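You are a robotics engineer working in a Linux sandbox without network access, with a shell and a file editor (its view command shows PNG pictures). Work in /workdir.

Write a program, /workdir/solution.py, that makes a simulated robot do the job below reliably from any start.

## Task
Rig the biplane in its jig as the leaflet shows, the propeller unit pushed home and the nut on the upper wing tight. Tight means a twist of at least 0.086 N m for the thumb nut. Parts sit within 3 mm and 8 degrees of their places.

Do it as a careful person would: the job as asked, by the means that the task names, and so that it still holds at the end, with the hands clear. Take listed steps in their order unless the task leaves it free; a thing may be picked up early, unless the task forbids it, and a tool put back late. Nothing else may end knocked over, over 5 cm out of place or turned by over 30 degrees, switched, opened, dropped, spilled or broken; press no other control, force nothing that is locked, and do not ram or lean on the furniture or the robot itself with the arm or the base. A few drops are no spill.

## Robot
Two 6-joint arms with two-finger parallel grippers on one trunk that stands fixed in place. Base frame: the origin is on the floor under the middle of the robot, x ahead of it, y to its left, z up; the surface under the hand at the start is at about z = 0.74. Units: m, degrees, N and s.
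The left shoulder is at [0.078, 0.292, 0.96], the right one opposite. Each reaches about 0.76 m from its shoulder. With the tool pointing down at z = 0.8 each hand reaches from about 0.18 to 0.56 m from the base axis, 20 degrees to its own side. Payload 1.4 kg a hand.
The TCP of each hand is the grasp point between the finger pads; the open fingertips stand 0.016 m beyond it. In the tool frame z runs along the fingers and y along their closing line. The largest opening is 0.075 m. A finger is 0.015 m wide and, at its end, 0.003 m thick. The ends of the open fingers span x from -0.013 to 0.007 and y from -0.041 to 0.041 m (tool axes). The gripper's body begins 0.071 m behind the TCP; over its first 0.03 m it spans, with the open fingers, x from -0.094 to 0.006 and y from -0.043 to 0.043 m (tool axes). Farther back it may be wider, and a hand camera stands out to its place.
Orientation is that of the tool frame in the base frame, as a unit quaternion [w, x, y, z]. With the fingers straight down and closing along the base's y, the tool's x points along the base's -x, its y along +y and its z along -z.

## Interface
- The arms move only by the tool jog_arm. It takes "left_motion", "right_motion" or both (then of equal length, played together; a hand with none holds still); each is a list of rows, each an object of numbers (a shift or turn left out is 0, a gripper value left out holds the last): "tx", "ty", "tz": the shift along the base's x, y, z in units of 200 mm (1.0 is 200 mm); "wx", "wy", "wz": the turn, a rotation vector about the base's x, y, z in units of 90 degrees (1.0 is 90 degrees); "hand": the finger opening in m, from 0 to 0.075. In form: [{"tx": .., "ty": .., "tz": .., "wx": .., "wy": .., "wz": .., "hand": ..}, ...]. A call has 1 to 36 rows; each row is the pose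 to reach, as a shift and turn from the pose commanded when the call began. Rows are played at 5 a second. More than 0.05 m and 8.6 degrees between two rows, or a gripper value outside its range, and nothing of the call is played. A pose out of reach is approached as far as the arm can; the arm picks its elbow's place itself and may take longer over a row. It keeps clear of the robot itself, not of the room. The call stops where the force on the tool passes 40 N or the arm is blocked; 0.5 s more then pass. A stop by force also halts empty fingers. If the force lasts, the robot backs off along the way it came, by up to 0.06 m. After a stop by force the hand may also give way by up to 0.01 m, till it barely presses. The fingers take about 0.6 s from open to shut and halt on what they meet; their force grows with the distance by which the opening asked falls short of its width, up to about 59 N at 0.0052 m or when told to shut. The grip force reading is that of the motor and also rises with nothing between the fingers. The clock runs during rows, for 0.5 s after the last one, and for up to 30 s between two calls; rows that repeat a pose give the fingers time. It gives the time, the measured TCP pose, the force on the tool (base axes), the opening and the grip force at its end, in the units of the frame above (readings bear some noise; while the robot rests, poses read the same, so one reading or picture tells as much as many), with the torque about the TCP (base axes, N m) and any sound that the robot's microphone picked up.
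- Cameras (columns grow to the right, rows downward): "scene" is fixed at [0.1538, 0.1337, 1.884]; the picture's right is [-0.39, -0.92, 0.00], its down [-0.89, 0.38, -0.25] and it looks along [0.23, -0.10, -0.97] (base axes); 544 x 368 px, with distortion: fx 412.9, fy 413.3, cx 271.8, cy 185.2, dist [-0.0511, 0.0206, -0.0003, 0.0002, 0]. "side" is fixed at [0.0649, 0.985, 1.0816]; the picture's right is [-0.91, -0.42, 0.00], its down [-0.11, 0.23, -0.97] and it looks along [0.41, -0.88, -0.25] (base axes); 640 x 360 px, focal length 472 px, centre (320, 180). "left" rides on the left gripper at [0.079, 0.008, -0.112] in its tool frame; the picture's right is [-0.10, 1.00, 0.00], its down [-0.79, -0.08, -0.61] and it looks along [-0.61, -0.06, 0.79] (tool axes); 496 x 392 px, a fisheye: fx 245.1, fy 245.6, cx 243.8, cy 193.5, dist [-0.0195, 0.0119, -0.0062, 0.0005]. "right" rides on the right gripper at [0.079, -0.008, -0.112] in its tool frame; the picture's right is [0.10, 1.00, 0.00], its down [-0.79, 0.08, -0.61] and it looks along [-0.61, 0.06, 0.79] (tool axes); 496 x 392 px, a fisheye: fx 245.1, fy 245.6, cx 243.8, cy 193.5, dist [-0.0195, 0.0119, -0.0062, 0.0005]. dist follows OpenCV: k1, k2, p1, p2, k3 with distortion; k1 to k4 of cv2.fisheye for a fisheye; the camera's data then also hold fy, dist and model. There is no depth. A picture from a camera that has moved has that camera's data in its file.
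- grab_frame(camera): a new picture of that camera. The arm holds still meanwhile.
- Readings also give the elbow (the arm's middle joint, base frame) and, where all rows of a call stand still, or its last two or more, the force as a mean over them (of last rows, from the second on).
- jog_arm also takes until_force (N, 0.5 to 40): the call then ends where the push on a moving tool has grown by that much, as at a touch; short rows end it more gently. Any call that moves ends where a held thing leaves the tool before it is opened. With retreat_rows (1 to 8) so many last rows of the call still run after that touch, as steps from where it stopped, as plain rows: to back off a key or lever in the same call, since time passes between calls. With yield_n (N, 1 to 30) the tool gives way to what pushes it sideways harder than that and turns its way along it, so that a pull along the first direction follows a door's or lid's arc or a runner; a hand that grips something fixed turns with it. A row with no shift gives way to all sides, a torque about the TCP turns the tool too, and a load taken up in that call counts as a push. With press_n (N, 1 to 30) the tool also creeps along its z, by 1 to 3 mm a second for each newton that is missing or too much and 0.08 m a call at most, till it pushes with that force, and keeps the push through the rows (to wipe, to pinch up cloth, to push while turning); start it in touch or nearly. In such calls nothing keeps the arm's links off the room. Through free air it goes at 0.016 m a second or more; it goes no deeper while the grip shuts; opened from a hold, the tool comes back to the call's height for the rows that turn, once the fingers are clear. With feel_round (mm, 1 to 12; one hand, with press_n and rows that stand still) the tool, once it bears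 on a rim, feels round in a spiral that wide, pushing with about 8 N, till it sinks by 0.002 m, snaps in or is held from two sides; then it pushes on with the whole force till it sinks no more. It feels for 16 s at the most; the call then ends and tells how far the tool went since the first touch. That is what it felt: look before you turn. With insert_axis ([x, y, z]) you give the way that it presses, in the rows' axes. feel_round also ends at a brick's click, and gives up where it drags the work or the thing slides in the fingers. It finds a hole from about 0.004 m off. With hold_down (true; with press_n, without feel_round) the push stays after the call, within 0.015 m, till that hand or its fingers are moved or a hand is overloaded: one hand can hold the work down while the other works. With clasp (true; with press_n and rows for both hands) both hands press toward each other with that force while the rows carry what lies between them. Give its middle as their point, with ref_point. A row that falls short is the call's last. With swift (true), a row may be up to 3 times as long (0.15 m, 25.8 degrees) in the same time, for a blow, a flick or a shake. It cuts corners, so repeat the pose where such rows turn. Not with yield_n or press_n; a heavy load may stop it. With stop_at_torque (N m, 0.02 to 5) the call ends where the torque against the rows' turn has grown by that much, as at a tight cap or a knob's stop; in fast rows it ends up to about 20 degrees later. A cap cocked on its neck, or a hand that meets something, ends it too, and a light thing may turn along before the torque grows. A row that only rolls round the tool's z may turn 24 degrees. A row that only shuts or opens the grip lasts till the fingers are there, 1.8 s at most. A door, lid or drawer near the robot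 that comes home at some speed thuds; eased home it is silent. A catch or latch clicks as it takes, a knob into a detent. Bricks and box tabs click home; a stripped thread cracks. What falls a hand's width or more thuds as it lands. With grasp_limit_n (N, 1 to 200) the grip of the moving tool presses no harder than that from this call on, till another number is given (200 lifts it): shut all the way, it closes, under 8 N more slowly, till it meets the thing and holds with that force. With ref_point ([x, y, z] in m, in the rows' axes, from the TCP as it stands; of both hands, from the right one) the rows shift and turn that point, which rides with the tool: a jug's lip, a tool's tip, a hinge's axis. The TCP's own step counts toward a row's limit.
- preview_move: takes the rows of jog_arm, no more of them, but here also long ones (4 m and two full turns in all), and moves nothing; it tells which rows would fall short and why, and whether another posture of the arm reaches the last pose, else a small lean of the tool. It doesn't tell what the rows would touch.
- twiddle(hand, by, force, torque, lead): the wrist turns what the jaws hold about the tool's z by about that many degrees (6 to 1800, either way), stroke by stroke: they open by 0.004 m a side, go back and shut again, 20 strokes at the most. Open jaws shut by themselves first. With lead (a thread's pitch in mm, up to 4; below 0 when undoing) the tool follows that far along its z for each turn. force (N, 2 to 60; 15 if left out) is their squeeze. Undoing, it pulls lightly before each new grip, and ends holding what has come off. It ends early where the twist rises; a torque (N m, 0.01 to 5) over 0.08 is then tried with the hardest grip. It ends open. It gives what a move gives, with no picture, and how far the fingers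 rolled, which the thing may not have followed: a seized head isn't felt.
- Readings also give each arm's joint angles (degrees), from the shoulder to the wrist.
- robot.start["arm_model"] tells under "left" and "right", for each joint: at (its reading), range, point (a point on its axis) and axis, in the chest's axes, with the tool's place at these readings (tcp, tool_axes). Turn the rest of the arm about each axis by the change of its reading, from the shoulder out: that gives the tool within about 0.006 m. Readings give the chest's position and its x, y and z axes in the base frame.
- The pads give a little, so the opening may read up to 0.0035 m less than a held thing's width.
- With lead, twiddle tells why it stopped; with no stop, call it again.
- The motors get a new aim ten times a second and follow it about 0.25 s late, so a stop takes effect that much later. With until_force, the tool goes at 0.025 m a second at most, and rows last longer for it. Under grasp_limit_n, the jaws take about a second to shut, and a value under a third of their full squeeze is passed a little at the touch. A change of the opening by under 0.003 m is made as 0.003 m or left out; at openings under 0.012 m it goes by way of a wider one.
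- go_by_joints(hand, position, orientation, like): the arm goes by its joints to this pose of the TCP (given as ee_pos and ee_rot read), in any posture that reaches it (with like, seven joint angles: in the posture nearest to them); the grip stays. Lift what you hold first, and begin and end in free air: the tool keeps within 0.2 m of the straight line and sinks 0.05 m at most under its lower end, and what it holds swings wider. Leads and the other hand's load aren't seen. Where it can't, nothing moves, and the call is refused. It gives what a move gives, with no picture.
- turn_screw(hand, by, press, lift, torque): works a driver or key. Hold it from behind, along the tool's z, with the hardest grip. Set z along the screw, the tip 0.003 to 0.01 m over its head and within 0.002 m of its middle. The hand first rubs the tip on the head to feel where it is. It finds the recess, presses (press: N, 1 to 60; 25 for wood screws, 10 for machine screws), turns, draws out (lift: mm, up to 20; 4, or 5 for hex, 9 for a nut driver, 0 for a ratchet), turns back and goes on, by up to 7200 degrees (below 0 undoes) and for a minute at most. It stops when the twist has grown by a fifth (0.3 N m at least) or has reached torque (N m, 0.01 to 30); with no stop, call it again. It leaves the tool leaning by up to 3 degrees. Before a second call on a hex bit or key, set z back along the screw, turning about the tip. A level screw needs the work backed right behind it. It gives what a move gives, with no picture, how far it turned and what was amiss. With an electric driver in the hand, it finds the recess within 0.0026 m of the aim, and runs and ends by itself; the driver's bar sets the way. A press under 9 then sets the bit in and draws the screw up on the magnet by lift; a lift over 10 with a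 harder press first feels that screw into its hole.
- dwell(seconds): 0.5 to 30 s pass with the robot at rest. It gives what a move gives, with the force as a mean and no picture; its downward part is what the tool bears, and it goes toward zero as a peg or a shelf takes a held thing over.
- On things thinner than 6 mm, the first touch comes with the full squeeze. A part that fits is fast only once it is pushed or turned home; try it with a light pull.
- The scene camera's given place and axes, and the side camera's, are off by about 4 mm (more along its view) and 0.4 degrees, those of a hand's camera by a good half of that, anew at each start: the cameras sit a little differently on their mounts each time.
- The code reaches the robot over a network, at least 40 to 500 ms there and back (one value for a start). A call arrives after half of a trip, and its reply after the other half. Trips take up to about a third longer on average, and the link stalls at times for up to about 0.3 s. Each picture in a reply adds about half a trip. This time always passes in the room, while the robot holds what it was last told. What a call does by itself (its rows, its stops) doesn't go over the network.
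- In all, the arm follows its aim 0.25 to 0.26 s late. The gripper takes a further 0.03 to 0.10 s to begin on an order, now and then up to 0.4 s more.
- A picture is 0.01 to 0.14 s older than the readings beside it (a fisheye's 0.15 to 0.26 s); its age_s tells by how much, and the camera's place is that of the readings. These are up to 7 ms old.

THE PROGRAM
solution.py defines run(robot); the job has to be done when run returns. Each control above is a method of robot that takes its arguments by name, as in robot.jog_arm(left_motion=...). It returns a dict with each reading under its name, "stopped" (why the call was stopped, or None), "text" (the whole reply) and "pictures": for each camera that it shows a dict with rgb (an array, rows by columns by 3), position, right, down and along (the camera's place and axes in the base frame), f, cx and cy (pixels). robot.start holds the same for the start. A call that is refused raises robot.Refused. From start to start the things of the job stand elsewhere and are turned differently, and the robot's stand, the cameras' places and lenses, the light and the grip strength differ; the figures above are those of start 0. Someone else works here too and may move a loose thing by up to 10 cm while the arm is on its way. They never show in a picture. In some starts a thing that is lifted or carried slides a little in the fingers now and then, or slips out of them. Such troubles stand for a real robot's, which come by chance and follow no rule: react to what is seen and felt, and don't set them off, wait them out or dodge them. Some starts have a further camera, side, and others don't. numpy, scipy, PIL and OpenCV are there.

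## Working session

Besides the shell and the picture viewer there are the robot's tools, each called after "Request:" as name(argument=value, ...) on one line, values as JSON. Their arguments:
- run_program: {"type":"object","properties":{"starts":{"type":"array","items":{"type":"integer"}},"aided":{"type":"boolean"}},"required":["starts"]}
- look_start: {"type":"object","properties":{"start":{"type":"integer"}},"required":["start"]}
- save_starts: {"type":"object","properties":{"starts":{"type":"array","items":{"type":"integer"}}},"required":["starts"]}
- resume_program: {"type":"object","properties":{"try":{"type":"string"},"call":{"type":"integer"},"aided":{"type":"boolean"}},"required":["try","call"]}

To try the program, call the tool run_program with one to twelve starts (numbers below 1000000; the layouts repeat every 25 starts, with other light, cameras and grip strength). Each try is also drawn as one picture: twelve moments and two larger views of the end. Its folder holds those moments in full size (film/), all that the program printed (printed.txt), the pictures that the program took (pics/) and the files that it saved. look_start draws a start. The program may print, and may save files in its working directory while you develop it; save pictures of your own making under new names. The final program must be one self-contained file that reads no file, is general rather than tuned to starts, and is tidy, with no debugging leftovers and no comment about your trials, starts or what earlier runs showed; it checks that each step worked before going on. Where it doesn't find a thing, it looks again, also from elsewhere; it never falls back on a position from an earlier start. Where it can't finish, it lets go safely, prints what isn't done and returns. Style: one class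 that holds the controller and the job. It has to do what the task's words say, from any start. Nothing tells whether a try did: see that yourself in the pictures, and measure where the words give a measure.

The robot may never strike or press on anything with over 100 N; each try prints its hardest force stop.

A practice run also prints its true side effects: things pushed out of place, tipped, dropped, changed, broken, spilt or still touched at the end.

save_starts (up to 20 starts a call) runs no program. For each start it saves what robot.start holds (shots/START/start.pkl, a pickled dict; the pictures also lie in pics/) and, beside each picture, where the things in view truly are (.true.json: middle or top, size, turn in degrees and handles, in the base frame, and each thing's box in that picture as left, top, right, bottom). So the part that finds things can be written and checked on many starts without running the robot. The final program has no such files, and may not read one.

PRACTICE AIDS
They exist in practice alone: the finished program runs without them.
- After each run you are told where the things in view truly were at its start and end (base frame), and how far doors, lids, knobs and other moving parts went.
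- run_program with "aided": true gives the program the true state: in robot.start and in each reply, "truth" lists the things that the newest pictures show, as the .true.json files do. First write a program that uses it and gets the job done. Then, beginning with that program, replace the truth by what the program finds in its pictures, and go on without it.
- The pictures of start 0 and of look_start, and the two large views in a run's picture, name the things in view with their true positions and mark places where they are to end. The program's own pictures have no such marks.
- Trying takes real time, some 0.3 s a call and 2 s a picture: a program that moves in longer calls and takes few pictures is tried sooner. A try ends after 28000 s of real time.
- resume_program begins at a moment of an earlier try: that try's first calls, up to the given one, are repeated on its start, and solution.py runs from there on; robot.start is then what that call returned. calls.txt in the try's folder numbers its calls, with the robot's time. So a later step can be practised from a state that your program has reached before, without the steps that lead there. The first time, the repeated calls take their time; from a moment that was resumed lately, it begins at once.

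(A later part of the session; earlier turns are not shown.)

```bash
cd /workdir; sed -n 222,245p src/g_hold.py; cat src/h_job.py
```

```text
        arm.load, arm.grip = name, Bag(width=arm.width, open=opening, end=end, tries=2 * carry.spot)
        self.put(name, tool @ pose(centre * (X + Z), askew) @ pose(-centre) @ held @ inverse(carry.twin), six(1, 2), hand + " tool")
        self.lift(hand)
        self.look(hand)
        return True

    def withdraw(self, hand, opening=None):
        """Opens the jaws, if asked to, and draws the hand back along its fingers."""
        if opening:
            self.send(hand, [self.arms[hand].q + self.arms[hand].bias] * 3, opening)
        self.slide(hand, self.where(hand + " tool") @ pose(-0.03 * Z))

    def tool_for(self, hand, place):
        """The pose of the tool that has the part which it holds at a pose."""
        return place @ inverse(self.where(self.arms[hand].load)) @ self.where(hand + " tool")

    def let_go(self, hand, sigmas):
        """Opens the jaws and draws back from the part, which may settle by so much."""
        arm = self.arms[hand]
        name, arm.load = arm.load, None
        self.put(name, self.where(name), sigmas)
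        self.withdraw(hand, arm.grip.open)

    def put_down(self, hand):
    # ---- taking stock

    def lay_out(self, origin):
        """Expects the fixtures and the parts in their holders as they belong round a jig at this pose."""
        for name, (_, place, shift, turn) in FIXTURES.items():
            self.put(name, origin @ pose(np.array(place) * MM), six((shift, shift, 0.1), (0.02, 0.02, turn)))
        for name, part in PARTS.items():
            if part.holder:
                self.put(name, self.where(part.holder) @ pose(np.array(part.home) * MM), six((5, 5, 0.3), (1, 1, 2)))

    def find_bench(self):
        """Finds the bench and its fixtures in the scene camera's picture."""
        shot, cell = self.shoot("scene"), 0.004
        floor = np.stack(np.meshgrid(np.arange(0, 1.1, cell), np.arange(-1, 1, cell), [TABLE], indexing="ij"), -1)[:, :, 0]
        pixels = project(shot.lens, apply(inverse(self.where("scene")), floor)).astype(np.float32)
        above = chroma(tone(cv2.remap(shot.image, pixels, None, cv2.INTER_LINEAR, borderMode=cv2.BORDER_REPLICATE))).astype(np.float32)
        patch = np.stack(np.meshgrid(np.arange(-0.2, 0.2, cell), np.arange(-0.52, 0.54, cell), [0], indexing="ij"), -1)[:, :, 0]
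        results = []
        for turn in np.arange(-20, 21, 2) * DEG:
            self.lay_out(turned(Z, turn))
            hit = cast(self.bodies()[0][:len(self.present)], pose((0, 0, 6)), unit(patch.reshape(-1, 3) - 6 * Z))
            colours = np.where(np.isnan(hit.colour), PAINTS["birch"], hit.colour).reshape(patch.shape)
            _, merit, _, (j, i) = cv2.minMaxLoc(cv2.matchTemplate(above, chroma(tone(colours)).astype(np.float32), cv2.TM_CCOEFF_NORMED))
            results.append((merit, turn, floor[i, j] - patch[0, 0]))
        _, turn, place = max(results, key=lambda result: result[0])
        self.lay_out(pose(place, turn * Z))
        self.balance(shot)
        self.forget("leaflet")
        for name in sorted(self.present, key=lambda name: name != "bench"):
            self.fit(shot, [name], 0.3)
        self.balance(shot)
        self.find_leaflet(shot)
        gauge = self.slopes("jig")[[0, 1, 5]]
        gain = self.covariance @ gauge.T @ np.linalg.inv(gauge @ self.covariance @ gauge.T)
        self.covariance = self.covariance - 0.9999 * gain @ gauge @ self.covariance
        return shot

    def find_leaflet(self, shot):
        """Finds the leaflet, which stands somewhere behind the jig, by the bench that it hides."""
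        self.forget("leaflet")
        hit = self.render(shot, 3)
        usable = (hit.body == self.present.index("bench")) & ~hit.vague
        green = hit.seen @ [-0.5, 1, -0.5]
        hidden = np.clip((np.percentile(green[usable], 65) - green) / 0.1 - 1, -1, 1) * usable
        places = self.where("jig") @ pose(self.rng.uniform((0.19, -0.2, 0), (0.3, 0.2, 0), (3000, 3)), self.rng.normal(size=(3000, 1)) * 3 * DEG * Z)
        outlines = project(shot.lens, apply(inverse(self.where("scene")) @ places, self.shapes["leaflet"].corners)) / 3
        merits = []
        for corners in outlines:
            covered = cv2.fillConvexPoly(np.zeros(hit.grid, np.float32), cv2.convexHull(np.int32(16 * corners)), 1, shift=4)
            merits.append(covered.ravel() @ hidden)
        self.put("leaflet", places[np.argmax(merits)], six((6, 6, 0.1), (0.3, 0.3, 2)))
        self.fit(shot, ["leaflet"])

    def take_stock(self):
        """Finds all things and learns the arms' errors from a few views of the fixtures."""
        for hand in HANDS:
            self.resume(hand, PARKED * [np.sign(self.arms[hand].base[1, 3]), 1, 1, 1, 1, 1])
        shot = self.find_bench()
        for name, part in PARTS.items():
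            if not part.holder:
                self.search(shot, name)
                self.unsure.add(name)
        for hand in HANDS:
            self.find_fingers(self.look(hand))
        for hand, fixtures in (("left", ("jig", "rack", "jig", "rack")), ("right", ("jig", "tray", "stand", "tray"))):
            for name, far in zip(fixtures, (0.32, 0.28, 0.24, 0.22)):
                if self.view(hand, self.middle(name), [name, hand + " tool"], distances=(far, far + 0.06)):
                    self.look(hand)
            self.park(hand)
        self.surveyed = True

    # ---- the job

    def nearer(self, point):
        """The hands, the one first whose shoulder is nearer to a point."""
        return sorted(HANDS, key=lambda hand: norm(self.arms[hand].base[:3, 3] - point))

    def inspect(self, name):
        """Has a close look at where a part is believed to be.  Gives whether it is there."""
        for attempt in range(3):
            target = self.middle(name)
            hand = next((hand for hand in self.nearer(target) if self.clear(hand) and self.view(hand, target, [name], distances=(0.15, 0.28))), None)
            if hand is None:
                return self.sees(self.look("scene"), name)
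            shot = self.look(hand)
            if not self.sees(shot, name) or name in self.unsure and name not in self.fitted and not attempt:
                if not self.search(shot, name, target):
                    return False
                if (self.fit(shot, [name], 0.4) or 0) < 0.4 or norm(self.middle(name) - target) > 0.03:
                    continue
            if self.doubt(name) < 1.5 * MM:
                return True
        return self.sees(self.look(hand), name)

    def find(self, name):
        """Makes sure where a loose part lies, looking all over the bench if need be."""
        if name in self.present and self.inspect(name):
            return
        self.forget(name)
        self.unsure.add(name)
        for hand in HANDS:
            self.park(hand)
        if self.search(self.look("scene"), name) and self.inspect(name):
            return
        for y, x in itertools.product((0, -0.2, 0.2, -0.38, 0.38), (-0.06, 0.16)):
            self.forget(name)
            target = apply(self.where("jig"), (x, y, 0))
            hand = self.nearer(target)[0]
            if self.clear(hand) and self.view(hand, target, [hand + " tool"], distances=(0.25, 0.35)):
                if self.search(self.look(hand), name) and self.inspect(name):
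                    return
        raise RuntimeError(f"the {name} wasn't found")

    def fetch(self, name):
        """Gets a part into a hand with a grip that suits its seat, by way of other places if need be.  Gives the hand."""
        for _ in range(7):
            self.find(name)
            carry = self.plan(name)
            if carry is None and not any(self.held()):
                break
            if carry is None:
                self.set_aside(next(hand for hand in HANDS if self.arms[hand].load))
                continue
            hand = HANDS[carry.hand]
            if self.clear(hand) and self.take(name, carry) and not carry.spot:
                return hand
            if self.arms[hand].load and not (carry.spot and self.put_down(hand)):
                self.set_aside(hand)
        raise RuntimeError(f"the {name} couldn't be gripped")

    def fit_in(self, hand):
        """Takes the part in a hand into its seat, with the other hand's help, and lets go."""
        arm, other = self.arms[hand], OTHER[hand]
        name, seat = arm.load, SEATS[arm.load]
        arm.grip.tries += 1
        self.note_seat(hand)
        if not (self.allows(hand, self.seat_of(name) @ arm.grip.end) and self.clear(hand)
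                and self.travel(hand, self.reach(hand, self.aim(hand, seat.depth + 0.012)))):
            raise RuntimeError(f"there is no way to the seat of the {name}")
        self.look(hand)
        self.watch(other, name)
        if not any([self.sees(shot, name) for shot in self.look_twice(hand)]):
            raise RuntimeError(f"the {name} can't be made out in the hand")
        guarding = seat.seesaw is not None and not self.arms[other].load and self.guard(other, name)
        self.checkpoint("ready " + name)
        if self.insert(hand):
            self.checkpoint("inserted " + name)
            self.let_go(hand, six(1, 1.5))
        else:
            self.slide(hand, self.aim(hand, seat.depth + 0.015))
        if guarding:
            self.lift(other)
        if arm.load:
            raise RuntimeError(f"the {name} didn't go in")

    def mount(self, name):
        """Fits a part and checks that it is home."""
        hand = next((hand for hand in HANDS if self.arms[hand].load == name), None) or self.fetch(name)
        self.fit_in(hand)
        self.fitted.append(name)
        if not self.confirm(name, self.look_twice(hand)):
            raise RuntimeError(f"the {name} isn't home")
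        self.unsure.discard(name)
        if name == "propeller":
            self.push_home()
        self.checkpoint("fitted " + name)

    def confirm(self, name, shots):
        """Whether some pictures or a closer look show a fitted part at home.  If not, it counts as loose again."""
        self.show(name, "confirm " + name)
        home = any(self.sees(shot, name) for shot in shots) and self.is_home(name) or self.inspect(name) and self.is_home(name, 1.5 * MM)
        if home:
            self.put(name, self.where(name), six(0.2, 0.3), SEATS[name].on)
        else:
            self.show(name, "DISPLACED " + name)
            self.fitted.remove(name)
            self.put(name, self.where(name), six(1, 1.5))
        return home

    def push_home(self):
        """Presses on the propeller's spinner till the cowling is at the nose."""
        for _ in range(3):
            if self.press("propeller", SPINNER, 15) and self.inspect("propeller") and self.is_within("propeller", 1.3 * MM):
                return
            self.show("propeller", "pressed")
        if not self.is_within("propeller", 2 * MM):
            raise RuntimeError("the propeller isn't pushed home")

    def make_room(self):
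        """Looks up the parts whose places are in doubt, and moves those that would be in the way later on, or out of reach."""
        for name in [name for name in PARTS if name in self.unsure and name not in self.fitted + self.held()]:
            for _ in range(4):
                self.find(name)
                carry = None if PARTS[name].holder else self.plan(name, early=True)
                if carry is None or not carry.spot:
                    break
                hand = HANDS[carry.hand]
                if self.clear(hand):
                    self.take(name, carry)
                if self.arms[hand].load and not self.put_down(hand):
                    self.set_aside(hand)
            self.unsure.discard(name)

    def review(self):
        """Checks those fitted parts that could still be put right.  Gives whether all are home."""
        for hand in HANDS:
            if not self.park(hand):
                self.lift(hand)
        shots = [self.look(hand) for hand in HANDS if self.clear(hand) and self.view(hand, self.mouth("pylon"), self.fitted, distances=(0.22, 0.32))]
        count = len(self.fitted)
        for name in reversed(PARTS):
            if name in self.fitted and LOCKS.get(name) not in self.fitted and not (self.tight and name == "nut"):
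                self.confirm(name, shots)
        return len(self.fitted) == count

    def carry_on(self, upset):
        """Does what is left of the job, after a check of the plane if something has gone wrong."""
        if not self.surveyed:
            self.take_stock()
            self.checkpoint("stock")
        if upset and self.fitted:
            self.review()
        for hand, arm in self.arms.items():
            if arm.load and arm.grip.tries > 1:
                self.set_aside(hand)
        for name in PARTS:
            if name not in self.fitted:
                self.make_room()
                self.mount(name)
        if not self.tight:
            self.tighten()
            self.checkpoint("tight")
        if not self.review():
            raise RuntimeError("a part has left its place")
        if not self.is_within("propeller", 1.3 * MM):
            self.push_home()

    def work(self):
        """Does the job, going on after mishaps, and leaves the hands empty and clear."""
        troubles = []
        while len(troubles) < 14 and not (troubles and troubles.count(troubles[-1]) > 4):
            try:
                self.carry_on(bool(troubles))
                break
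            except (RuntimeError, ValueError, self.robot.Refused) as trouble:
                log("TROUBLE", trouble if isinstance(trouble, RuntimeError) else traceback.format_exc())
                self.checkpoint("trouble")
                troubles.append(str(trouble))
        else:
            print("Not done:", ", ".join([f"{name} not fitted" for name in PARTS if name not in self.fitted] + ["nut not tight"] * (not self.tight) + troubles[-1:]))
        for hand in HANDS:
            self.put_away(hand)

    def put_away(self, hand):
        """Empties a hand and takes it clear of the work."""
        with contextlib.suppress(RuntimeError, ValueError, self.robot.Refused):
            if self.arms[hand].load:
                self.set_aside(hand)
        with contextlib.suppress(RuntimeError, ValueError, self.robot.Refused):
            if self.arms[hand].load:
                self.slide(hand, pose((2 * MM - self.clearance(self.arms[hand].load)) * Z) @ self.where(hand + " tool"))
                self.let_go(hand, six(3, 7))
        with contextlib.suppress(RuntimeError, ValueError, self.robot.Refused):
            if not self.park(hand):
                self.lift(hand)
                self.park(hand)


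def run(robot):
    Rigger(robot).work()
```

```bash
cd /workdir; cat src/d_kit.py
```

```text
# --------------------------------------------------------------------- kit

# Where the things are laid out, in mm from the jig, and how loosely (mm, degrees).
FIXTURES = dict(
    jig=(jig, (0, 0, 0), 8, 1), bench=(bench, (0, 0, 0), 8, 1), rack=(rack, (-70, 305, 0), 8, 1), stand=(stand, (13, -215, 0), 8, 1),
    tray=(tray, (72, -365, 0), 8, 1), leaflet=(leaflet, (245, -20, 0), 25, 3))


def site(centre, spread, yaw, width, slant=0, cost=0, count=2, roll=0):
    """Where a part can be gripped (mm), how the closing line is turned from y, and how far it may slant about y (degrees)."""
    return centre, spread, yaw, count, width, slant, cost, roll


def part(model, paint, ups, sites, symmetry=(Z, 1, False), slack=0, holder=None, home=None):
    """A part: the ways it lies, its grips, its symmetry (axis, count, whether it flips), the tilt that it shrugs off, its holder."""
    return Bag(model=model, paint=paint, ups=ups, sites=sites, symmetry=symmetry, slack=slack, holder=holder, home=home)


def seat(on, at, depth, keys, way=-Z, slack=0, play=0.35, rest=0.8, seesaw=None):
    """A part's seat: on what and where it is, how deep the way in goes, the points that have to meet their mates, the tilt
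    that it bears, how well they have to be lined up, how far short of home it may be let go (mm) and, if a push there tips
    the plane, the pivot and two corners of each patch that then rises."""
    return Bag(on=on, at=np.array(at) * MM, depth=depth * MM, keys=np.array(keys) * MM, way=way, slack=slack, play=play * MM,
               rest=rest * MM, seesaw=seesaw and np.array(seesaw) * MM)


WING_SITES = [site((0, 0, 2), (0, 85, 0), 90, 52, 12)] * 3 + [site((0, 0, 3.3), (0, 85, 0), 90, 52, cost=1)]
STRUT_SITES = [site((0, 0, 42), (3, 0, 12), 0, 3)] * 2 + [site((0, 0, 35), (0, 3, 9), 90, 12, cost=3)]
PARTS = {
    "lower wing": part(lower_wing, "red", [Z, -Z], WING_SITES, holder="rack", home=(0, 0, 14.8)),
    "fuselage": part(fuselage, "blue", [(-0.203, 0, 0.979), Z, (0, 0.94, 0.3), (0, -0.94, 0.3)],
                     [site((-5, 0, 18), (40, 0, 6), 0, 26)] * 3 + [site((97, 0, 18), (22, 0, 3), 0, 15.6, cost=2)], slack=12),
    "tailplane": part(tailplane, "red", [Z, -Z], [site((0.5, 0, 1.5), (0, 32, 0), 90, 37.5, 18)] * 3 + [site((0, 0, 3.3), (0, 16, 0), 90, 38, cost=1)],
                      holder="rack", home=(162, 0, 14.8)),
    "fin": part(fin, "cream", [Y, -Y], [site((4, 0, 35), (7, 0, 9), 0, 3)] * 2 + [site((5, 0, 27), (0, 3, 5), 90, 28.5, 13, 3)],
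                holder="tray", home=(0, -36, 5)),
    "propeller": part(propeller, "orange", [Z, -Z], [site((-10, 0, 1), (4, 0, 5), 0, 22)], (X, 2, False), 12),
    "pylon": part(pylon, "birch", [Z, Y, X], [site((0, 0, 11), (10, 0, 7), 0, 12), site((0, 0, 11), (0, 3, 7), 90, 34, cost=1),
                                              site((0, 0, 11), (8, 2, 0), 0, 22, cost=1, roll=90)], (Z, 2, True), 14),
    "left strut": part(strut, "walnut", [Y], STRUT_SITES, (Z, 2, False), holder="tray", home=(0, 36, 5)),
    "right strut": part(strut, "walnut", [Y], STRUT_SITES, (Z, 2, False), holder="tray", home=(0, 0, 5)),
    "upper wing": part(upper_wing, "cream", [Z, -Z], WING_SITES, holder="rack", home=(82, 0, 14.8)),
    "nut": part(nut, "yellow", [Z, Y, -Z], [site((0, 0, 8.2), (0, 0, 3), 0, 19.6, count=120)] * 3 + [site((0, 0, 6.4), (2, 2, 0), 0, 12.8, 0, 1, 120, 90)],
                (Z, 120, False), 25),
}
TAIL_SEESAW = [(80, 0, 10), (-48, -3, 28), (38, 3, 28)]
DECKS = [(-42, -6, 32), (-30, 6, 32), (26, -6, 32), (38, 6, 32)]
SEATS = {
    "lower wing": seat("jig", (0, 0, 44.8), 7.8, [(-12, -55, 0), (-12, 55, 0)]),
    "fuselage": seat("lower wing", (0, 0, 4), 5, [(-26, 0, -5), (60, 0, 5)]),
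    "tailplane": seat("fuselage", (116, 0, 24.4), 4, [(-13, 0, 0), (13, 0, 0)], slack=3, seesaw=TAIL_SEESAW),
    "fin": seat("fuselage", (116, 0, 15.2), 12, [(-6, 0, 0), (6, 0, 0)], seesaw=TAIL_SEESAW),
    "propeller": seat("fuselage", (-57.9, 0, 13), 14, [(14, -6, 0), (14, 6, 0)], X, play=0.4, rest=3.5),
    "pylon": seat("fuselage", (-4, 0, 28), 35, [(-9, 0, 0), (9, 0, 0)]),
    "left strut": seat("lower wing", (-2, 96, 0), 11, [(-7, 0, 0), (7, 0, 0)], seesaw=[(-2, 60, 0), (-16, -130, 4), (16, -25, 4)] + DECKS),
    "right strut": seat("lower wing", (-2, -96, 0), 11, [(-7, 0, 0), (7, 0, 0)], seesaw=[(-2, -60, 0), (-16, 25, 4), (16, 70, 4)] + DECKS),
    "upper wing": seat("fuselage", (-4, 0, 50), 13, [(-9, 0, 0), (9, 0, 0), (0, -60, 0), (0, 60, 0)]),
    "nut": seat("fuselage", (-13, 0, 58.8), 4.2, [(0, 0, 0)]),
}
# The two parts that carry all others, and the parts that are locked in by a later one.
PLANE = ("lower wing", "fuselage")
LOCKS = {"fuselage": "upper wing", "tailplane": "fin", "pylon": "upper wing", "left strut": "upper wing", "right strut": "upper wing", "upper wing": "nut"}
TABLE, OPEN, SQUEEZE = 0.74, 0.075, 30
SPINNER, PAD = -34 * MM * X, 8 * MM * Z
# The nut's seat is where its thread takes; from there it is turned down onto the wing.
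THREAD, NUT_GRIP, NUT_OPENING, STROKE = 4.8 * MM, 5.8 * MM * Z, 0.032, 110 * DEG
PARKED = np.array([25, -25, 30, 80, 0, 0]) * DEG
DRIFT = np.array([0.08, 0.08, 0.1, 0.2, 0.2, 0.2]) * DEG


def mismatch(seen, expected):
    """How badly tones seen fit tones expected, allowing for light and shade."""
    miss = seen - expected
    return (norm(chroma(miss)) / (0.13 + 0.22 * norm(chroma(expected))))**2 + (miss.mean(-1) / 0.55)**2
```

```bash
cd /workdir; cat src/e_sense.py
```

```text
class Rigger:
    """The controller of both arms and the job."""

    def __init__(self, robot):
        self.robot, self.rng = robot, np.random.default_rng(0)
        self.nodes, self.state, self.covariance = {}, np.zeros(0), np.zeros((0, 0))
        self.shapes = {name: build(entry[0]()) for name, entry in FIXTURES.items()}
        self.shapes.update({name: build(part.model(), 5) for name, part in PARTS.items()})
        self.pieces = [Bag(link=link, jaw=jaw, shape=build(solids, spacing)) for link, jaw, spacing, solids in robot_pieces()]
        self.present, self.fitted, self.unsure, self.arms = [], [], set(), {}
        self.surveyed = self.tight = False
        start = robot.start
        self.lenses = {camera: lens_of(start["pictures"][camera]) for camera in HANDS + ("scene",)}
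        self.add_node("scene", None, camera_pose(start["pictures"]["scene"]), six((5, 5, 10), 0.5))
        for hand in HANDS:
            shoulder = np.add(start["chest position"], start["arm_model"][hand]["point"][0] * (X + Y))
            self.add_node(hand + " base", None, pose(shoulder), six(12, 1))
            errors = self.add_states(np.r_[np.array([1, 1.5, 1.5, 3, 3, 3, 0.01, 0.05, 0.1, 0.3, 0.4, 0.4]) * DEG, DRIFT])
            self.state[errors][6:12] = np.array([0, 0.05, 0.1, 0.6, 0.7, 0.5]) * DEG
            self.arms[hand] = Bag(base=pose(shoulder), errors=errors, q=None, command=None, width=OPEN, opening=OPEN, load=None,
                                  grip=None, friction=FRICTION.copy(), pulses=np.array([PULSE, PULSE]), offset=np.zeros(3))
            mount = inverse(self.read_pose(start, hand)) @ camera_pose(start["pictures"][hand])
            self.add_node(hand, hand + " tool", mount, six(1.8, 0.22))
        self.note(start)
        for name in self.shapes:
            self.add_node(name, None, pose(), six(1, 1))

    # ---- what is believed

    def add_states(self, sigmas):
        span = slice(len(self.state), len(self.state) + len(sigmas))
        self.state = np.r_[self.state, 0 * sigmas]
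        self.covariance = np.pad(self.covariance, (0, len(sigmas)))
        self.covariance[span, span] = np.diag(sigmas**2)
        return span

    def learn(self, before, rows, misses, weights):
        """A step of the filter's iterated update.  Gives the covariance that it would leave."""
        weighted = rows.T * weights
        learnt = np.linalg.solve(np.eye(len(before)) + self.covariance @ weighted @ rows, self.covariance)
        self.state = before + learnt @ weighted @ (misses + rows @ (self.state - before))
        return (learnt + learnt.T) / 2

    def add_node(self, name, parent, anchor, sigmas):
        self.nodes[name] = Bag(parent=parent, anchor=anchor, span=self.add_states(sigmas))

    def put(self, name, place, sigmas, parent=None):
        """Starts anew with the belief that a thing is at a pose, lying still or riding with a parent."""
        node = self.nodes[name]
        node.parent, node.anchor = parent, place if parent is None else inverse(self.where(parent)) @ place
        self.state[node.span], self.covariance[node.span], self.covariance[:, node.span] = 0, 0, 0
        self.loosen(name, sigmas)
        if name not in self.present:
            self.present.append(name)

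    def loosen(self, name, sigmas):
        """Allows for a thing having shifted and turned about its middle, or about the pads that hold it."""
        node = self.nodes[name]
        middle = node.anchor[:3, :3] @ self.shapes[name].middle if name in self.shapes else np.zeros(3)
        root = lever(node.anchor[:3, 3] - PAD if name in self.held() else -middle) * sigmas
        self.covariance[node.span, node.span] += root @ root.T

    def forget(self, name):
        if name in self.present:
            self.present.remove(name)

    def held(self):
        return [arm.load for arm in self.arms.values()]

    def riders(self, *names):
        """Some things and all that is fitted on them."""
        on_top = [other for other in self.fitted if self.nodes[other].parent in names]
        return list(names) + (self.riders(*on_top) if on_top else [])

    def flex(self, hand, q):
        """How far the links truly are from the motors' angles."""
        offset, sag, drift = self.state[self.arms[hand].errors].reshape(3, 6)
        return offset + drift + sag * weight_torques(links(np.eye(4), q + offset))

    def frames(self, hand, q=None):
        q = self.arms[hand].q if q is None else q
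        return links(self.where(hand + " base"), q + self.flex(hand, q))

    def reach(self, hand, tools):
        """The motors' angles that truly bring the tool to poses."""
        q = joints_for(self.where(hand + " base"), tools)
        return q - self.flex(hand, q - self.state[self.arms[hand].errors][:6])

    def where(self, name):
        if name.endswith(" tool"):
            return self.frames(name.split()[0])[6]
        node = self.nodes[name]
        own = shifted(node.anchor, self.state[node.span])
        return own if node.parent is None else self.where(node.parent) @ own

    def slopes(self, name):
        """How a thing shifts and turns about the origin with the filter's state."""
        if name is None:
            return np.zeros((6, len(self.state)))
        if name.endswith(" tool"):
            hand = name.split()[0]
            frames, out = self.frames(hand), self.slopes(hand + " base")
            twists = screws(frames)
            out[:, self.arms[hand].errors] = np.hstack([twists, twists * weight_torques(frames), twists])
            return out
        node = self.nodes[name]
        out, axes = self.slopes(node.parent), np.eye(3) if node.parent is None else self.where(node.parent)[:3, :3]
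        out[:, node.span] = lever(-self.where(name)[:3, 3]) @ np.kron(np.eye(2), axes)
        return out

    def middle(self, name):
        return apply(self.where(name), self.shapes[name].middle)

    def doubt(self, name, reference="jig", covariance=None):
        """By how much a thing or a tool may be off from where it is believed to be beside another."""
        point, radius = (self.middle(name), self.shapes[name].radius) if name in self.shapes else (self.where(name)[:3, 3], 0.03)
        slopes = np.r_[1, 1, 1, [0.6 * radius] * 3][:, None] * (lever(point) @ (self.slopes(name) - self.slopes(reference)))
        return np.sqrt(np.trace(slopes @ (self.covariance if covariance is None else covariance) @ slopes.T))

    @staticmethod
    def read_pose(reply, hand):
        return pose(reply[hand + "_ee_pos"], Rotation.from_quat(np.roll(reply[hand + "_ee_rot"], -1)).as_rotvec())

    def note(self, reply):
        """Takes in the readings of a reply."""
        for hand, arm in self.arms.items():
            q = (np.delete(reply[hand + "_joint angles"], 2) - [0, 0, 90, 0, 90, 0]) * JOINT_SIGNS[hand] * DEG
            frames, weights = links(arm.base, q), 1 / six(0.1, 0.05)
            system = np.vstack([weights[:, None] * (lever(frames[6, :3, 3]) @ screws(frames)), np.eye(6) / (0.035 * DEG)])
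            misses = np.r_[weights * difference(self.read_pose(reply, hand), frames[6]), np.zeros(6)]
            self.assume(hand, q + np.linalg.lstsq(system, misses, rcond=None)[0])
            arm.width, (arm.bias, arm.band) = reply[hand + "_gripper_width"], self.friction(hand, arm.q)

    def friction(self, hand, q):
        """The middles and half widths of the joints' dead bands at postures."""
        torques = np.abs(weight_torques(links(np.eye(4), q)))
        return [own + growth * torques for own, growth in zip(self.arms[hand].friction, LOAD_FRICTION)]

    def assume(self, hand, q):
        """Has the arm at these angles; what was learnt about its last posture fades with the way."""
        arm = self.arms[hand]
        way = 0 if arm.q is None else norm(q - arm.q)
        arm.q, drift = q, slice(arm.errors.stop - 6, arm.errors.stop)
        kept = np.exp(-way / 0.8 - 0.1 * min(way / (0.1 * DEG), 1)**2)
        self.state[drift] *= kept
        self.covariance[drift] *= kept
        self.covariance[:, drift] *= kept
        self.covariance[drift, drift] += np.diag(DRIFT**2) * (1 - kept**2)
        self.loosen(hand + " base", six(0.3, 0) * np.sqrt(way))

    def jolt(self, hand, size):
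        """Allows for an arm having given way."""
        drift = slice(self.arms[hand].errors.stop - 6, self.arms[hand].errors.stop)
        self.covariance[drift, drift] += np.diag(size * DRIFT)**2

    # ---- seeing

    def arm_bodies(self, hand):
        frames, half = self.frames(hand), self.arms[hand].width / 2
        return [(piece.shape, frames[piece.link] @ pose(piece.jaw * half * Y)) for piece in self.pieces]

    def bodies(self):
        """The shapes and poses of all that is known, and which of them have no edges to rely on."""
        bodies = [(self.shapes[name], self.where(name)) for name in self.present] + self.arm_bodies("left") + self.arm_bodies("right")
        return bodies, [i for i in range(len(bodies)) if i >= len(self.present) or self.present[i] == "leaflet"]

    def edges_of(self, camera, names, spacing):
        bodies, vague = self.bodies()
        wanted = [self.present.index(name) for name in names]
        return outline(bodies, wanted, self.lenses[camera], self.where(camera), spacing, [i for i in vague if i not in wanted])

    def edge_rows(self, camera, edges):
        """The edge points' pixels as now believed, and how they move along their normals with the state."""
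        groups = [(edges.body == i, self.present[i]) for i in np.unique(edges.body)]
        points = np.zeros_like(edges.point)
        for k, name in groups:
            points[k] = apply(self.where(name), edges.point[k])
        pixels, slopes = edge_slopes(self.lenses[camera], self.where(camera), points, edges.normal)
        rows, eye = np.zeros((len(points), len(self.state))), self.slopes(camera)
        for k, name in groups:
            rows[k] = slopes[k] @ (self.slopes(name) - eye)
        return pixels, slopes, rows

    def edge_noise(self, camera, edges, sigma=0.5):
        return (sigma**2 + (0.3 * MM * self.lenses[camera].focal[0] / edges.depth)**2) / edges.weight

    def shoot(self, camera):
        """Takes a picture; again, with new readings, if the arm has crept on since the last ones."""
        arm = self.arms.get(camera)
        for _ in range(3):
            picture = self.robot.grab_frame(camera=camera)["pictures"][camera]
            if not arm:
                break
            before, offset = arm.q, (links(arm.base, arm.q)[6] @ self.nodes[camera].anchor)[:3, 3] - picture["position"]
            if norm(offset - arm.offset) < 1.5 * MM:
                break
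            self.note(self.robot.dwell(seconds=0.5))
            if norm(arm.q - before) < 0.2 * DEG:
                arm.offset = offset
                break
        return Bag(camera=camera, lens=self.lenses[camera], image=picture["rgb"].astype(np.float32), tint=np.zeros(3), seen={})

    def render(self, shot, stride, name=None):
        """Pixels on a grid, all over the picture or round one thing, and what they are believed to show."""
        low, high = np.zeros(2), shot.lens.size
        if name:
            corners = project(shot.lens, apply(inverse(self.where(shot.camera)) @ self.where(name), self.shapes[name].corners))
            low, high = np.clip([corners.min(0), corners.max(0) + 1], 0, high)
            stride = max(stride, int(np.sqrt(np.prod(high - low) / 3000)))
        pixels = np.stack(np.meshgrid(*(np.arange(int(a), int(b), stride) for a, b in zip(low, high))), -1)
        bodies, vague = self.bodies()
        hit = cast(bodies, self.where(shot.camera), rays_of(shot.lens, pixels.reshape(-1, 2)))
        hit.pixel, hit.grid, hit.area = pixels.reshape(-1, 2), pixels.shape[:2], stride**2
        hit.vague = np.isin(hit.body, vague) | ~in_picture(shot.lens, hit.pixel)
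        hit.seen = tone(shot.image[hit.pixel[:, 1], hit.pixel[:, 0]]) - shot.tint
        return hit

    def balance(self, shot):
        """Finds the picture's brightness and colour cast."""
        hit = self.render(shot, 11)
        usable = (hit.body >= 0) & ~hit.vague
        if usable.sum() > 10:
            shot.tint = shot.tint + np.median(hit.seen[usable] - tone(hit.colour[usable]), 0)

    def fit(self, shot, names, least=0.3):
        """Fits things' edges to a picture and, if they fit well enough, learns from it.  Gives how well."""
        camera, before, covariance = shot.camera, self.state.copy(), self.covariance
        scale = 1
        for _ in range(3):
            edges = self.edges_of(camera, names, 9)
            if len(edges.depth) < 6:
                break
            _, slopes, _ = self.edge_rows(camera, edges)
            relative = self.slopes(names[0]) - self.slopes(camera)
            loose = relative @ covariance @ relative.T
            spread = scale * np.sqrt(np.mean(((slopes @ loose) * slopes).sum(1)))
            if spread < 0.8:
                break
            step = best_step(match(shot.image, edges, int(min(3 * spread + 3, 48)), shot.tint), slopes, scale**2 * loose, self.rng)
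            self.state = self.state + covariance @ relative.T @ np.linalg.solve(loose + 1e-12 * np.eye(6), step)
            if spread < 4:
                break
            scale *= 0.3
        for reach, sigmas in ((5, (2, 1.4, 1)), (3, (1, 0.7, 0.6))):
            edges = self.edges_of(camera, names, 5)
            if len(edges.depth) < 6:
                self.state = before
                return None
            match(shot.image, edges, reach, shot.tint)
            for sigma in sigmas:
                pixels, _, rows = self.edge_rows(camera, edges)
                miss, sure = choose(edges, ((pixels - edges.pixel) * edges.normal).sum(1), sigma)
                learnt = self.learn(before, rows, miss, sure / self.edge_noise(camera, edges, sigma))
        counts = np.minimum(edges.contrast / 0.4, 1) * edges.weight
        for i in np.unique(edges.body):
            k = edges.body == i
            shot.seen[self.present[i]] = Bag(count=counts[k].sum(), fit=counts[k] @ sure[k] / (counts[k].sum() + 1e-9))
        quality = counts @ sure / (counts.sum() + 1)
        if quality >= least:
            self.covariance = learnt
        else:
            self.state = before
        return quality

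    def find_fingers(self, shot):
        """Learns how a hand's camera sits from where it sees the rims of the fingers."""
        hand, before = shot.camera, self.state.copy()
        rims = np.array(FINGER_RIMS) * MM + self.arms[hand].width / 2 * Y
        rims = np.concatenate([rims, rims[:, ::-1] * [1, -1, 1]])
        points = apply(self.where(hand + " tool"), np.linspace(rims[:, :-1], rims[:, 1:], 9).reshape(9, -1, 3))
        middles = (points[1:] + points[:-1]).reshape(-1, 3) / 2
        sides = np.tile([tone(np.array(PAINTS["robot"])), [np.nan] * 3], (len(middles), 1, 1))
        for reach, sigma in ((9, 3), (6, 2), (4, 1.2), (3, 0.8)):
            ways = np.diff(project(shot.lens, apply(inverse(self.where(hand)), points)), axis=0).reshape(-1, 2)
            normals = unit(ways)[:, ::-1] * [-1, 1]
            pixels, slopes = edge_slopes(shot.lens, self.where(hand), middles, normals)
            edges = match(shot.image, Bag(pixel=pixels, normal=normals, length=8 * norm(ways), sides=sides), reach, shot.tint)
            miss, sure = choose(edges, np.zeros(len(pixels)), sigma)
            learnt = self.learn(before, slopes @ (self.slopes(hand + " tool") - self.slopes(hand)), miss, sure / sigma**2)
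        self.covariance = learnt

    def look(self, camera):
        """Takes a picture and learns from all the things that it shows."""
        shot = self.shoot(camera)
        self.balance(shot)
        parts = [name for name in self.present if name in PARTS]
        for name in parts:
            self.loosen(name, six(0.04, 0.03))
        doubts = {name: self.doubt(name) for name in self.present if name != "jig"}
        steady = ["jig"] + [name for name in doubts if doubts[name] < 1.5 * MM and name not in self.held() + ["leaflet"]]
        shot.quality = self.fit(shot, steady, 0.35)
        if shot.quality is not None and shot.quality < 0.35 and camera in HANDS:
            self.jolt(camera, 3)
            shot.quality = self.fit(shot, steady)
        self.balance(shot)
        for name in sorted(doubts, key=lambda name: name in PARTS):
            if name not in steady:
                self.fit(shot, [name], 0.4)
        for name in parts:
            if name in shot.seen and shot.seen[name].count > 8:
                if shot.seen[name].fit < 0.35 or name in self.held():
                    self.refit(shot, name)
                if name in self.fitted and name != "nut" and not self.is_home(name, 0.5 * MM):
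                    self.reseat(shot, name)
        self.unsure |= {name for name in parts if name in shot.seen and shot.seen[name].count > 12 and shot.seen[name].fit < 0.2}
        return shot

    def refit(self, shot, name):
        """Tries whether a part fits a picture clearly better if it is taken to have moved."""
        covariance, seen = self.covariance.copy(), shot.seen[name]
        least = max(1.25 * seen.fit, 0.55 if name in self.fitted and name not in PLANE else 0.38)
        sigmas = six((0.7, 0.3, 0.7), (1, 2, 1)) if name in self.held() else six(0.7, 1.5)
        for size in (1, 4.5)[:1 + (seen.fit < 0.35)]:
            self.loosen(name, size * sigmas)
            if (self.fit(shot, [name], least) or 0) >= least:
                return
        self.covariance, shot.seen[name] = covariance, seen

    def reseat(self, shot, name):
        """Takes a part to be in its seat if that fits a picture as well as the present belief."""
        state, covariance, node, seen = self.state.copy(), self.covariance.copy(), Bag(**vars(self.nodes[name])), shot.seen[name]
        self.put(name, self.seat_of(name), six(0.4, 0.8), SEATS[name].on)
        if self.fit(shot, [name], 0) is None or shot.seen[name].fit < max(0.95 * seen.fit, 0.3):
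            self.state, self.covariance, self.nodes[name], shot.seen[name] = state, covariance, node, seen
        log("reseat", name, "%.2f %.2f" % (seen.fit, shot.seen[name].fit), self.gaps(name).ravel() / MM)

    @staticmethod
    def sees(shot, name):
        """Whether a picture bears out that a thing is where it is believed to be."""
        return name in shot.seen and shot.seen[name].count > 5 and shot.seen[name].fit > 0.3

    def evidence(self, shot, name):
        """For each of a part's paints, how much better each pixel fits it than what lies behind; and that scene."""
        self.forget(name)
        behind = self.render(shot, 2)
        expected = tone(behind.colour).reshape(behind.grid + (3,))
        seen = tone(cv2.blur(shot.image, (2, 2), anchor=(0, 0))[::2, ::2]) - shot.tint
        usual = np.nan_to_num([mismatch(seen, np.roll(expected, (i, j), (0, 1))) for i, j in ((0, 0), (1, 0), (-1, 0), (0, 1), (0, -1))], nan=3).min(0)
        usable = ~behind.vague.reshape(behind.grid)
        return {paint: np.clip(np.minimum(usual, 6) - np.minimum(mismatch(seen, tone(0.9 * np.array(PAINTS[paint]))), 6), -4, 4) * usable
                for paint in set(self.shapes[name].paints)}, behind

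    def search(self, shot, name, near=None):
        """Looks for a loose part in a picture, anywhere on the bench or near a point, in all the ways that it can lie.
        Gives whether it was found."""
        shape, part, eye = self.shapes[name], PARTS[name], self.where(shot.camera)
        believed = [self.where(name)] if self.sees(shot, name) else []
        evidence, behind = self.evidence(shot, name)
        spots = apply(eye, rays_of(shot.lens, behind.pixel + 0.5) * behind.depth[:, None])
        odds = np.maximum(cv2.blur(evidence[part.paint], (2, 2)).ravel() - 0.8, 0)**2
        odds *= (norm(np.maximum(np.abs(spots - self.middle("bench")) - np.ptp(self.shapes["bench"].corners, axis=0) / 2, 0)) < 0.12)
        if near is not None:
            odds *= norm(spots - near) < shape.radius + 0.06
        if odds.sum() < 4 and not believed:
            return False
        terrain, some = self.terrain(), self.rng.permutation(len(shape.skin))[:120]
        points, paints = shape.skin[some], shape.skin_paints[some]

        def rest(places):
            world = apply(places, points)
            places[:, 2, 3] += (np.maximum(height_at(terrain, world), TABLE) - world[..., 2]).max(1)
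            return places

        def merit(places):
            pixels = np.rint(project(shot.lens, apply(inverse(eye) @ places, points)) / 2 - 0.25).astype(int)
            u, v = np.clip(pixels, 0, np.array(behind.grid[::-1]) - 1).transpose(2, 0, 1)
            return sum(evidence[paint][v[:, paints == paint], u[:, paints == paint]].sum(1) for paint in set(paints))

        choices = [self.try_pose(shot, name, place, evidence, 2) for place in believed]
        for up, tilt in itertools.product(part.ups, (0, 5)) if odds.sum() >= 4 else ():
            n = 2500
            places = turned(Z, self.rng.uniform(0, 2 * np.pi, n)) @ upright(up)
            spot, anchor = spots[self.rng.choice(len(odds), n, p=odds / odds.sum())], self.rng.choice(points[paints == part.paint], n)
            ray = eye[:3, 3] - spot
            for _ in range(2):
                held = (places @ np.c_[anchor, np.ones(n)][..., None])[:, :3, 0]
                lift = np.clip(held[:, 2] - spot[:, 2], 0, 0.08) / ray[:, 2]
                places[:, :3, 3] += spot + lift[:, None] * ray - held
                places = rest(places)
            for size in (1, 0.6, 0.35, 0.2):
                elite = places[np.argsort(-merit(places))[:30]]
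                steps = self.rng.normal(size=(360, 6)) * six((5, 5, 0), (tilt, tilt, 12)) * size
                centred = shifted(np.repeat(elite, 12, 0) @ pose(shape.middle), steps) @ pose(-shape.middle)
                places = np.concatenate([elite, rest(centred)])
            choices.append(self.try_pose(shot, name, places[merit(places).argmax()], evidence, 1 + 0.6 * tilt))
        best = max(choices, key=lambda choice: choice.merit)
        self.forget(name)
        if best.merit > 0:
            self.put(name, best.place, six(1, 2))
            self.covariance[self.nodes[name].span, self.nodes[name].span] += best.covariance
        return best.merit > 0

    def try_pose(self, shot, name, place, evidence, tilt):
        """Fits a part from a guessed pose, leaving the beliefs about all else as they are, and rates it.
        Upright poses count for more, and so do those that are given less leave to tilt."""
        span, coarse = self.nodes[name].span, max(1, norm(place[:3, 3] - self.where(shot.camera)[:3, 3]) / 0.5)
        self.put(name, place, six((3 * coarse, 3 * coarse, 0.4 * tilt), (tilt, tilt, 6)))
        state, covariance = self.state.copy(), self.covariance.copy()
        quality = self.fit(shot, [name], 0) or 0
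        hit = self.render(shot, 1, name)
        own = (hit.body == self.present.index(name)) & in_picture(shot.lens, hit.pixel)
        paints, (u, v) = np.array(self.shapes[name].paints)[hit.face[own]], hit.pixel[own].T // 2
        total = sum(evidence[paint][v[paints == paint], u[paints == paint]].sum() for paint in set(paints))
        odds = (1 if place[2, 2] > 0.8 else 0.8) * (1 - 0.04 * tilt)
        choice = Bag(place=self.where(name), covariance=self.covariance[span, span], merit=(total - 0.4 * own.sum()) * hit.area * quality * odds)
        self.state, self.covariance = state, covariance
        return choice
```

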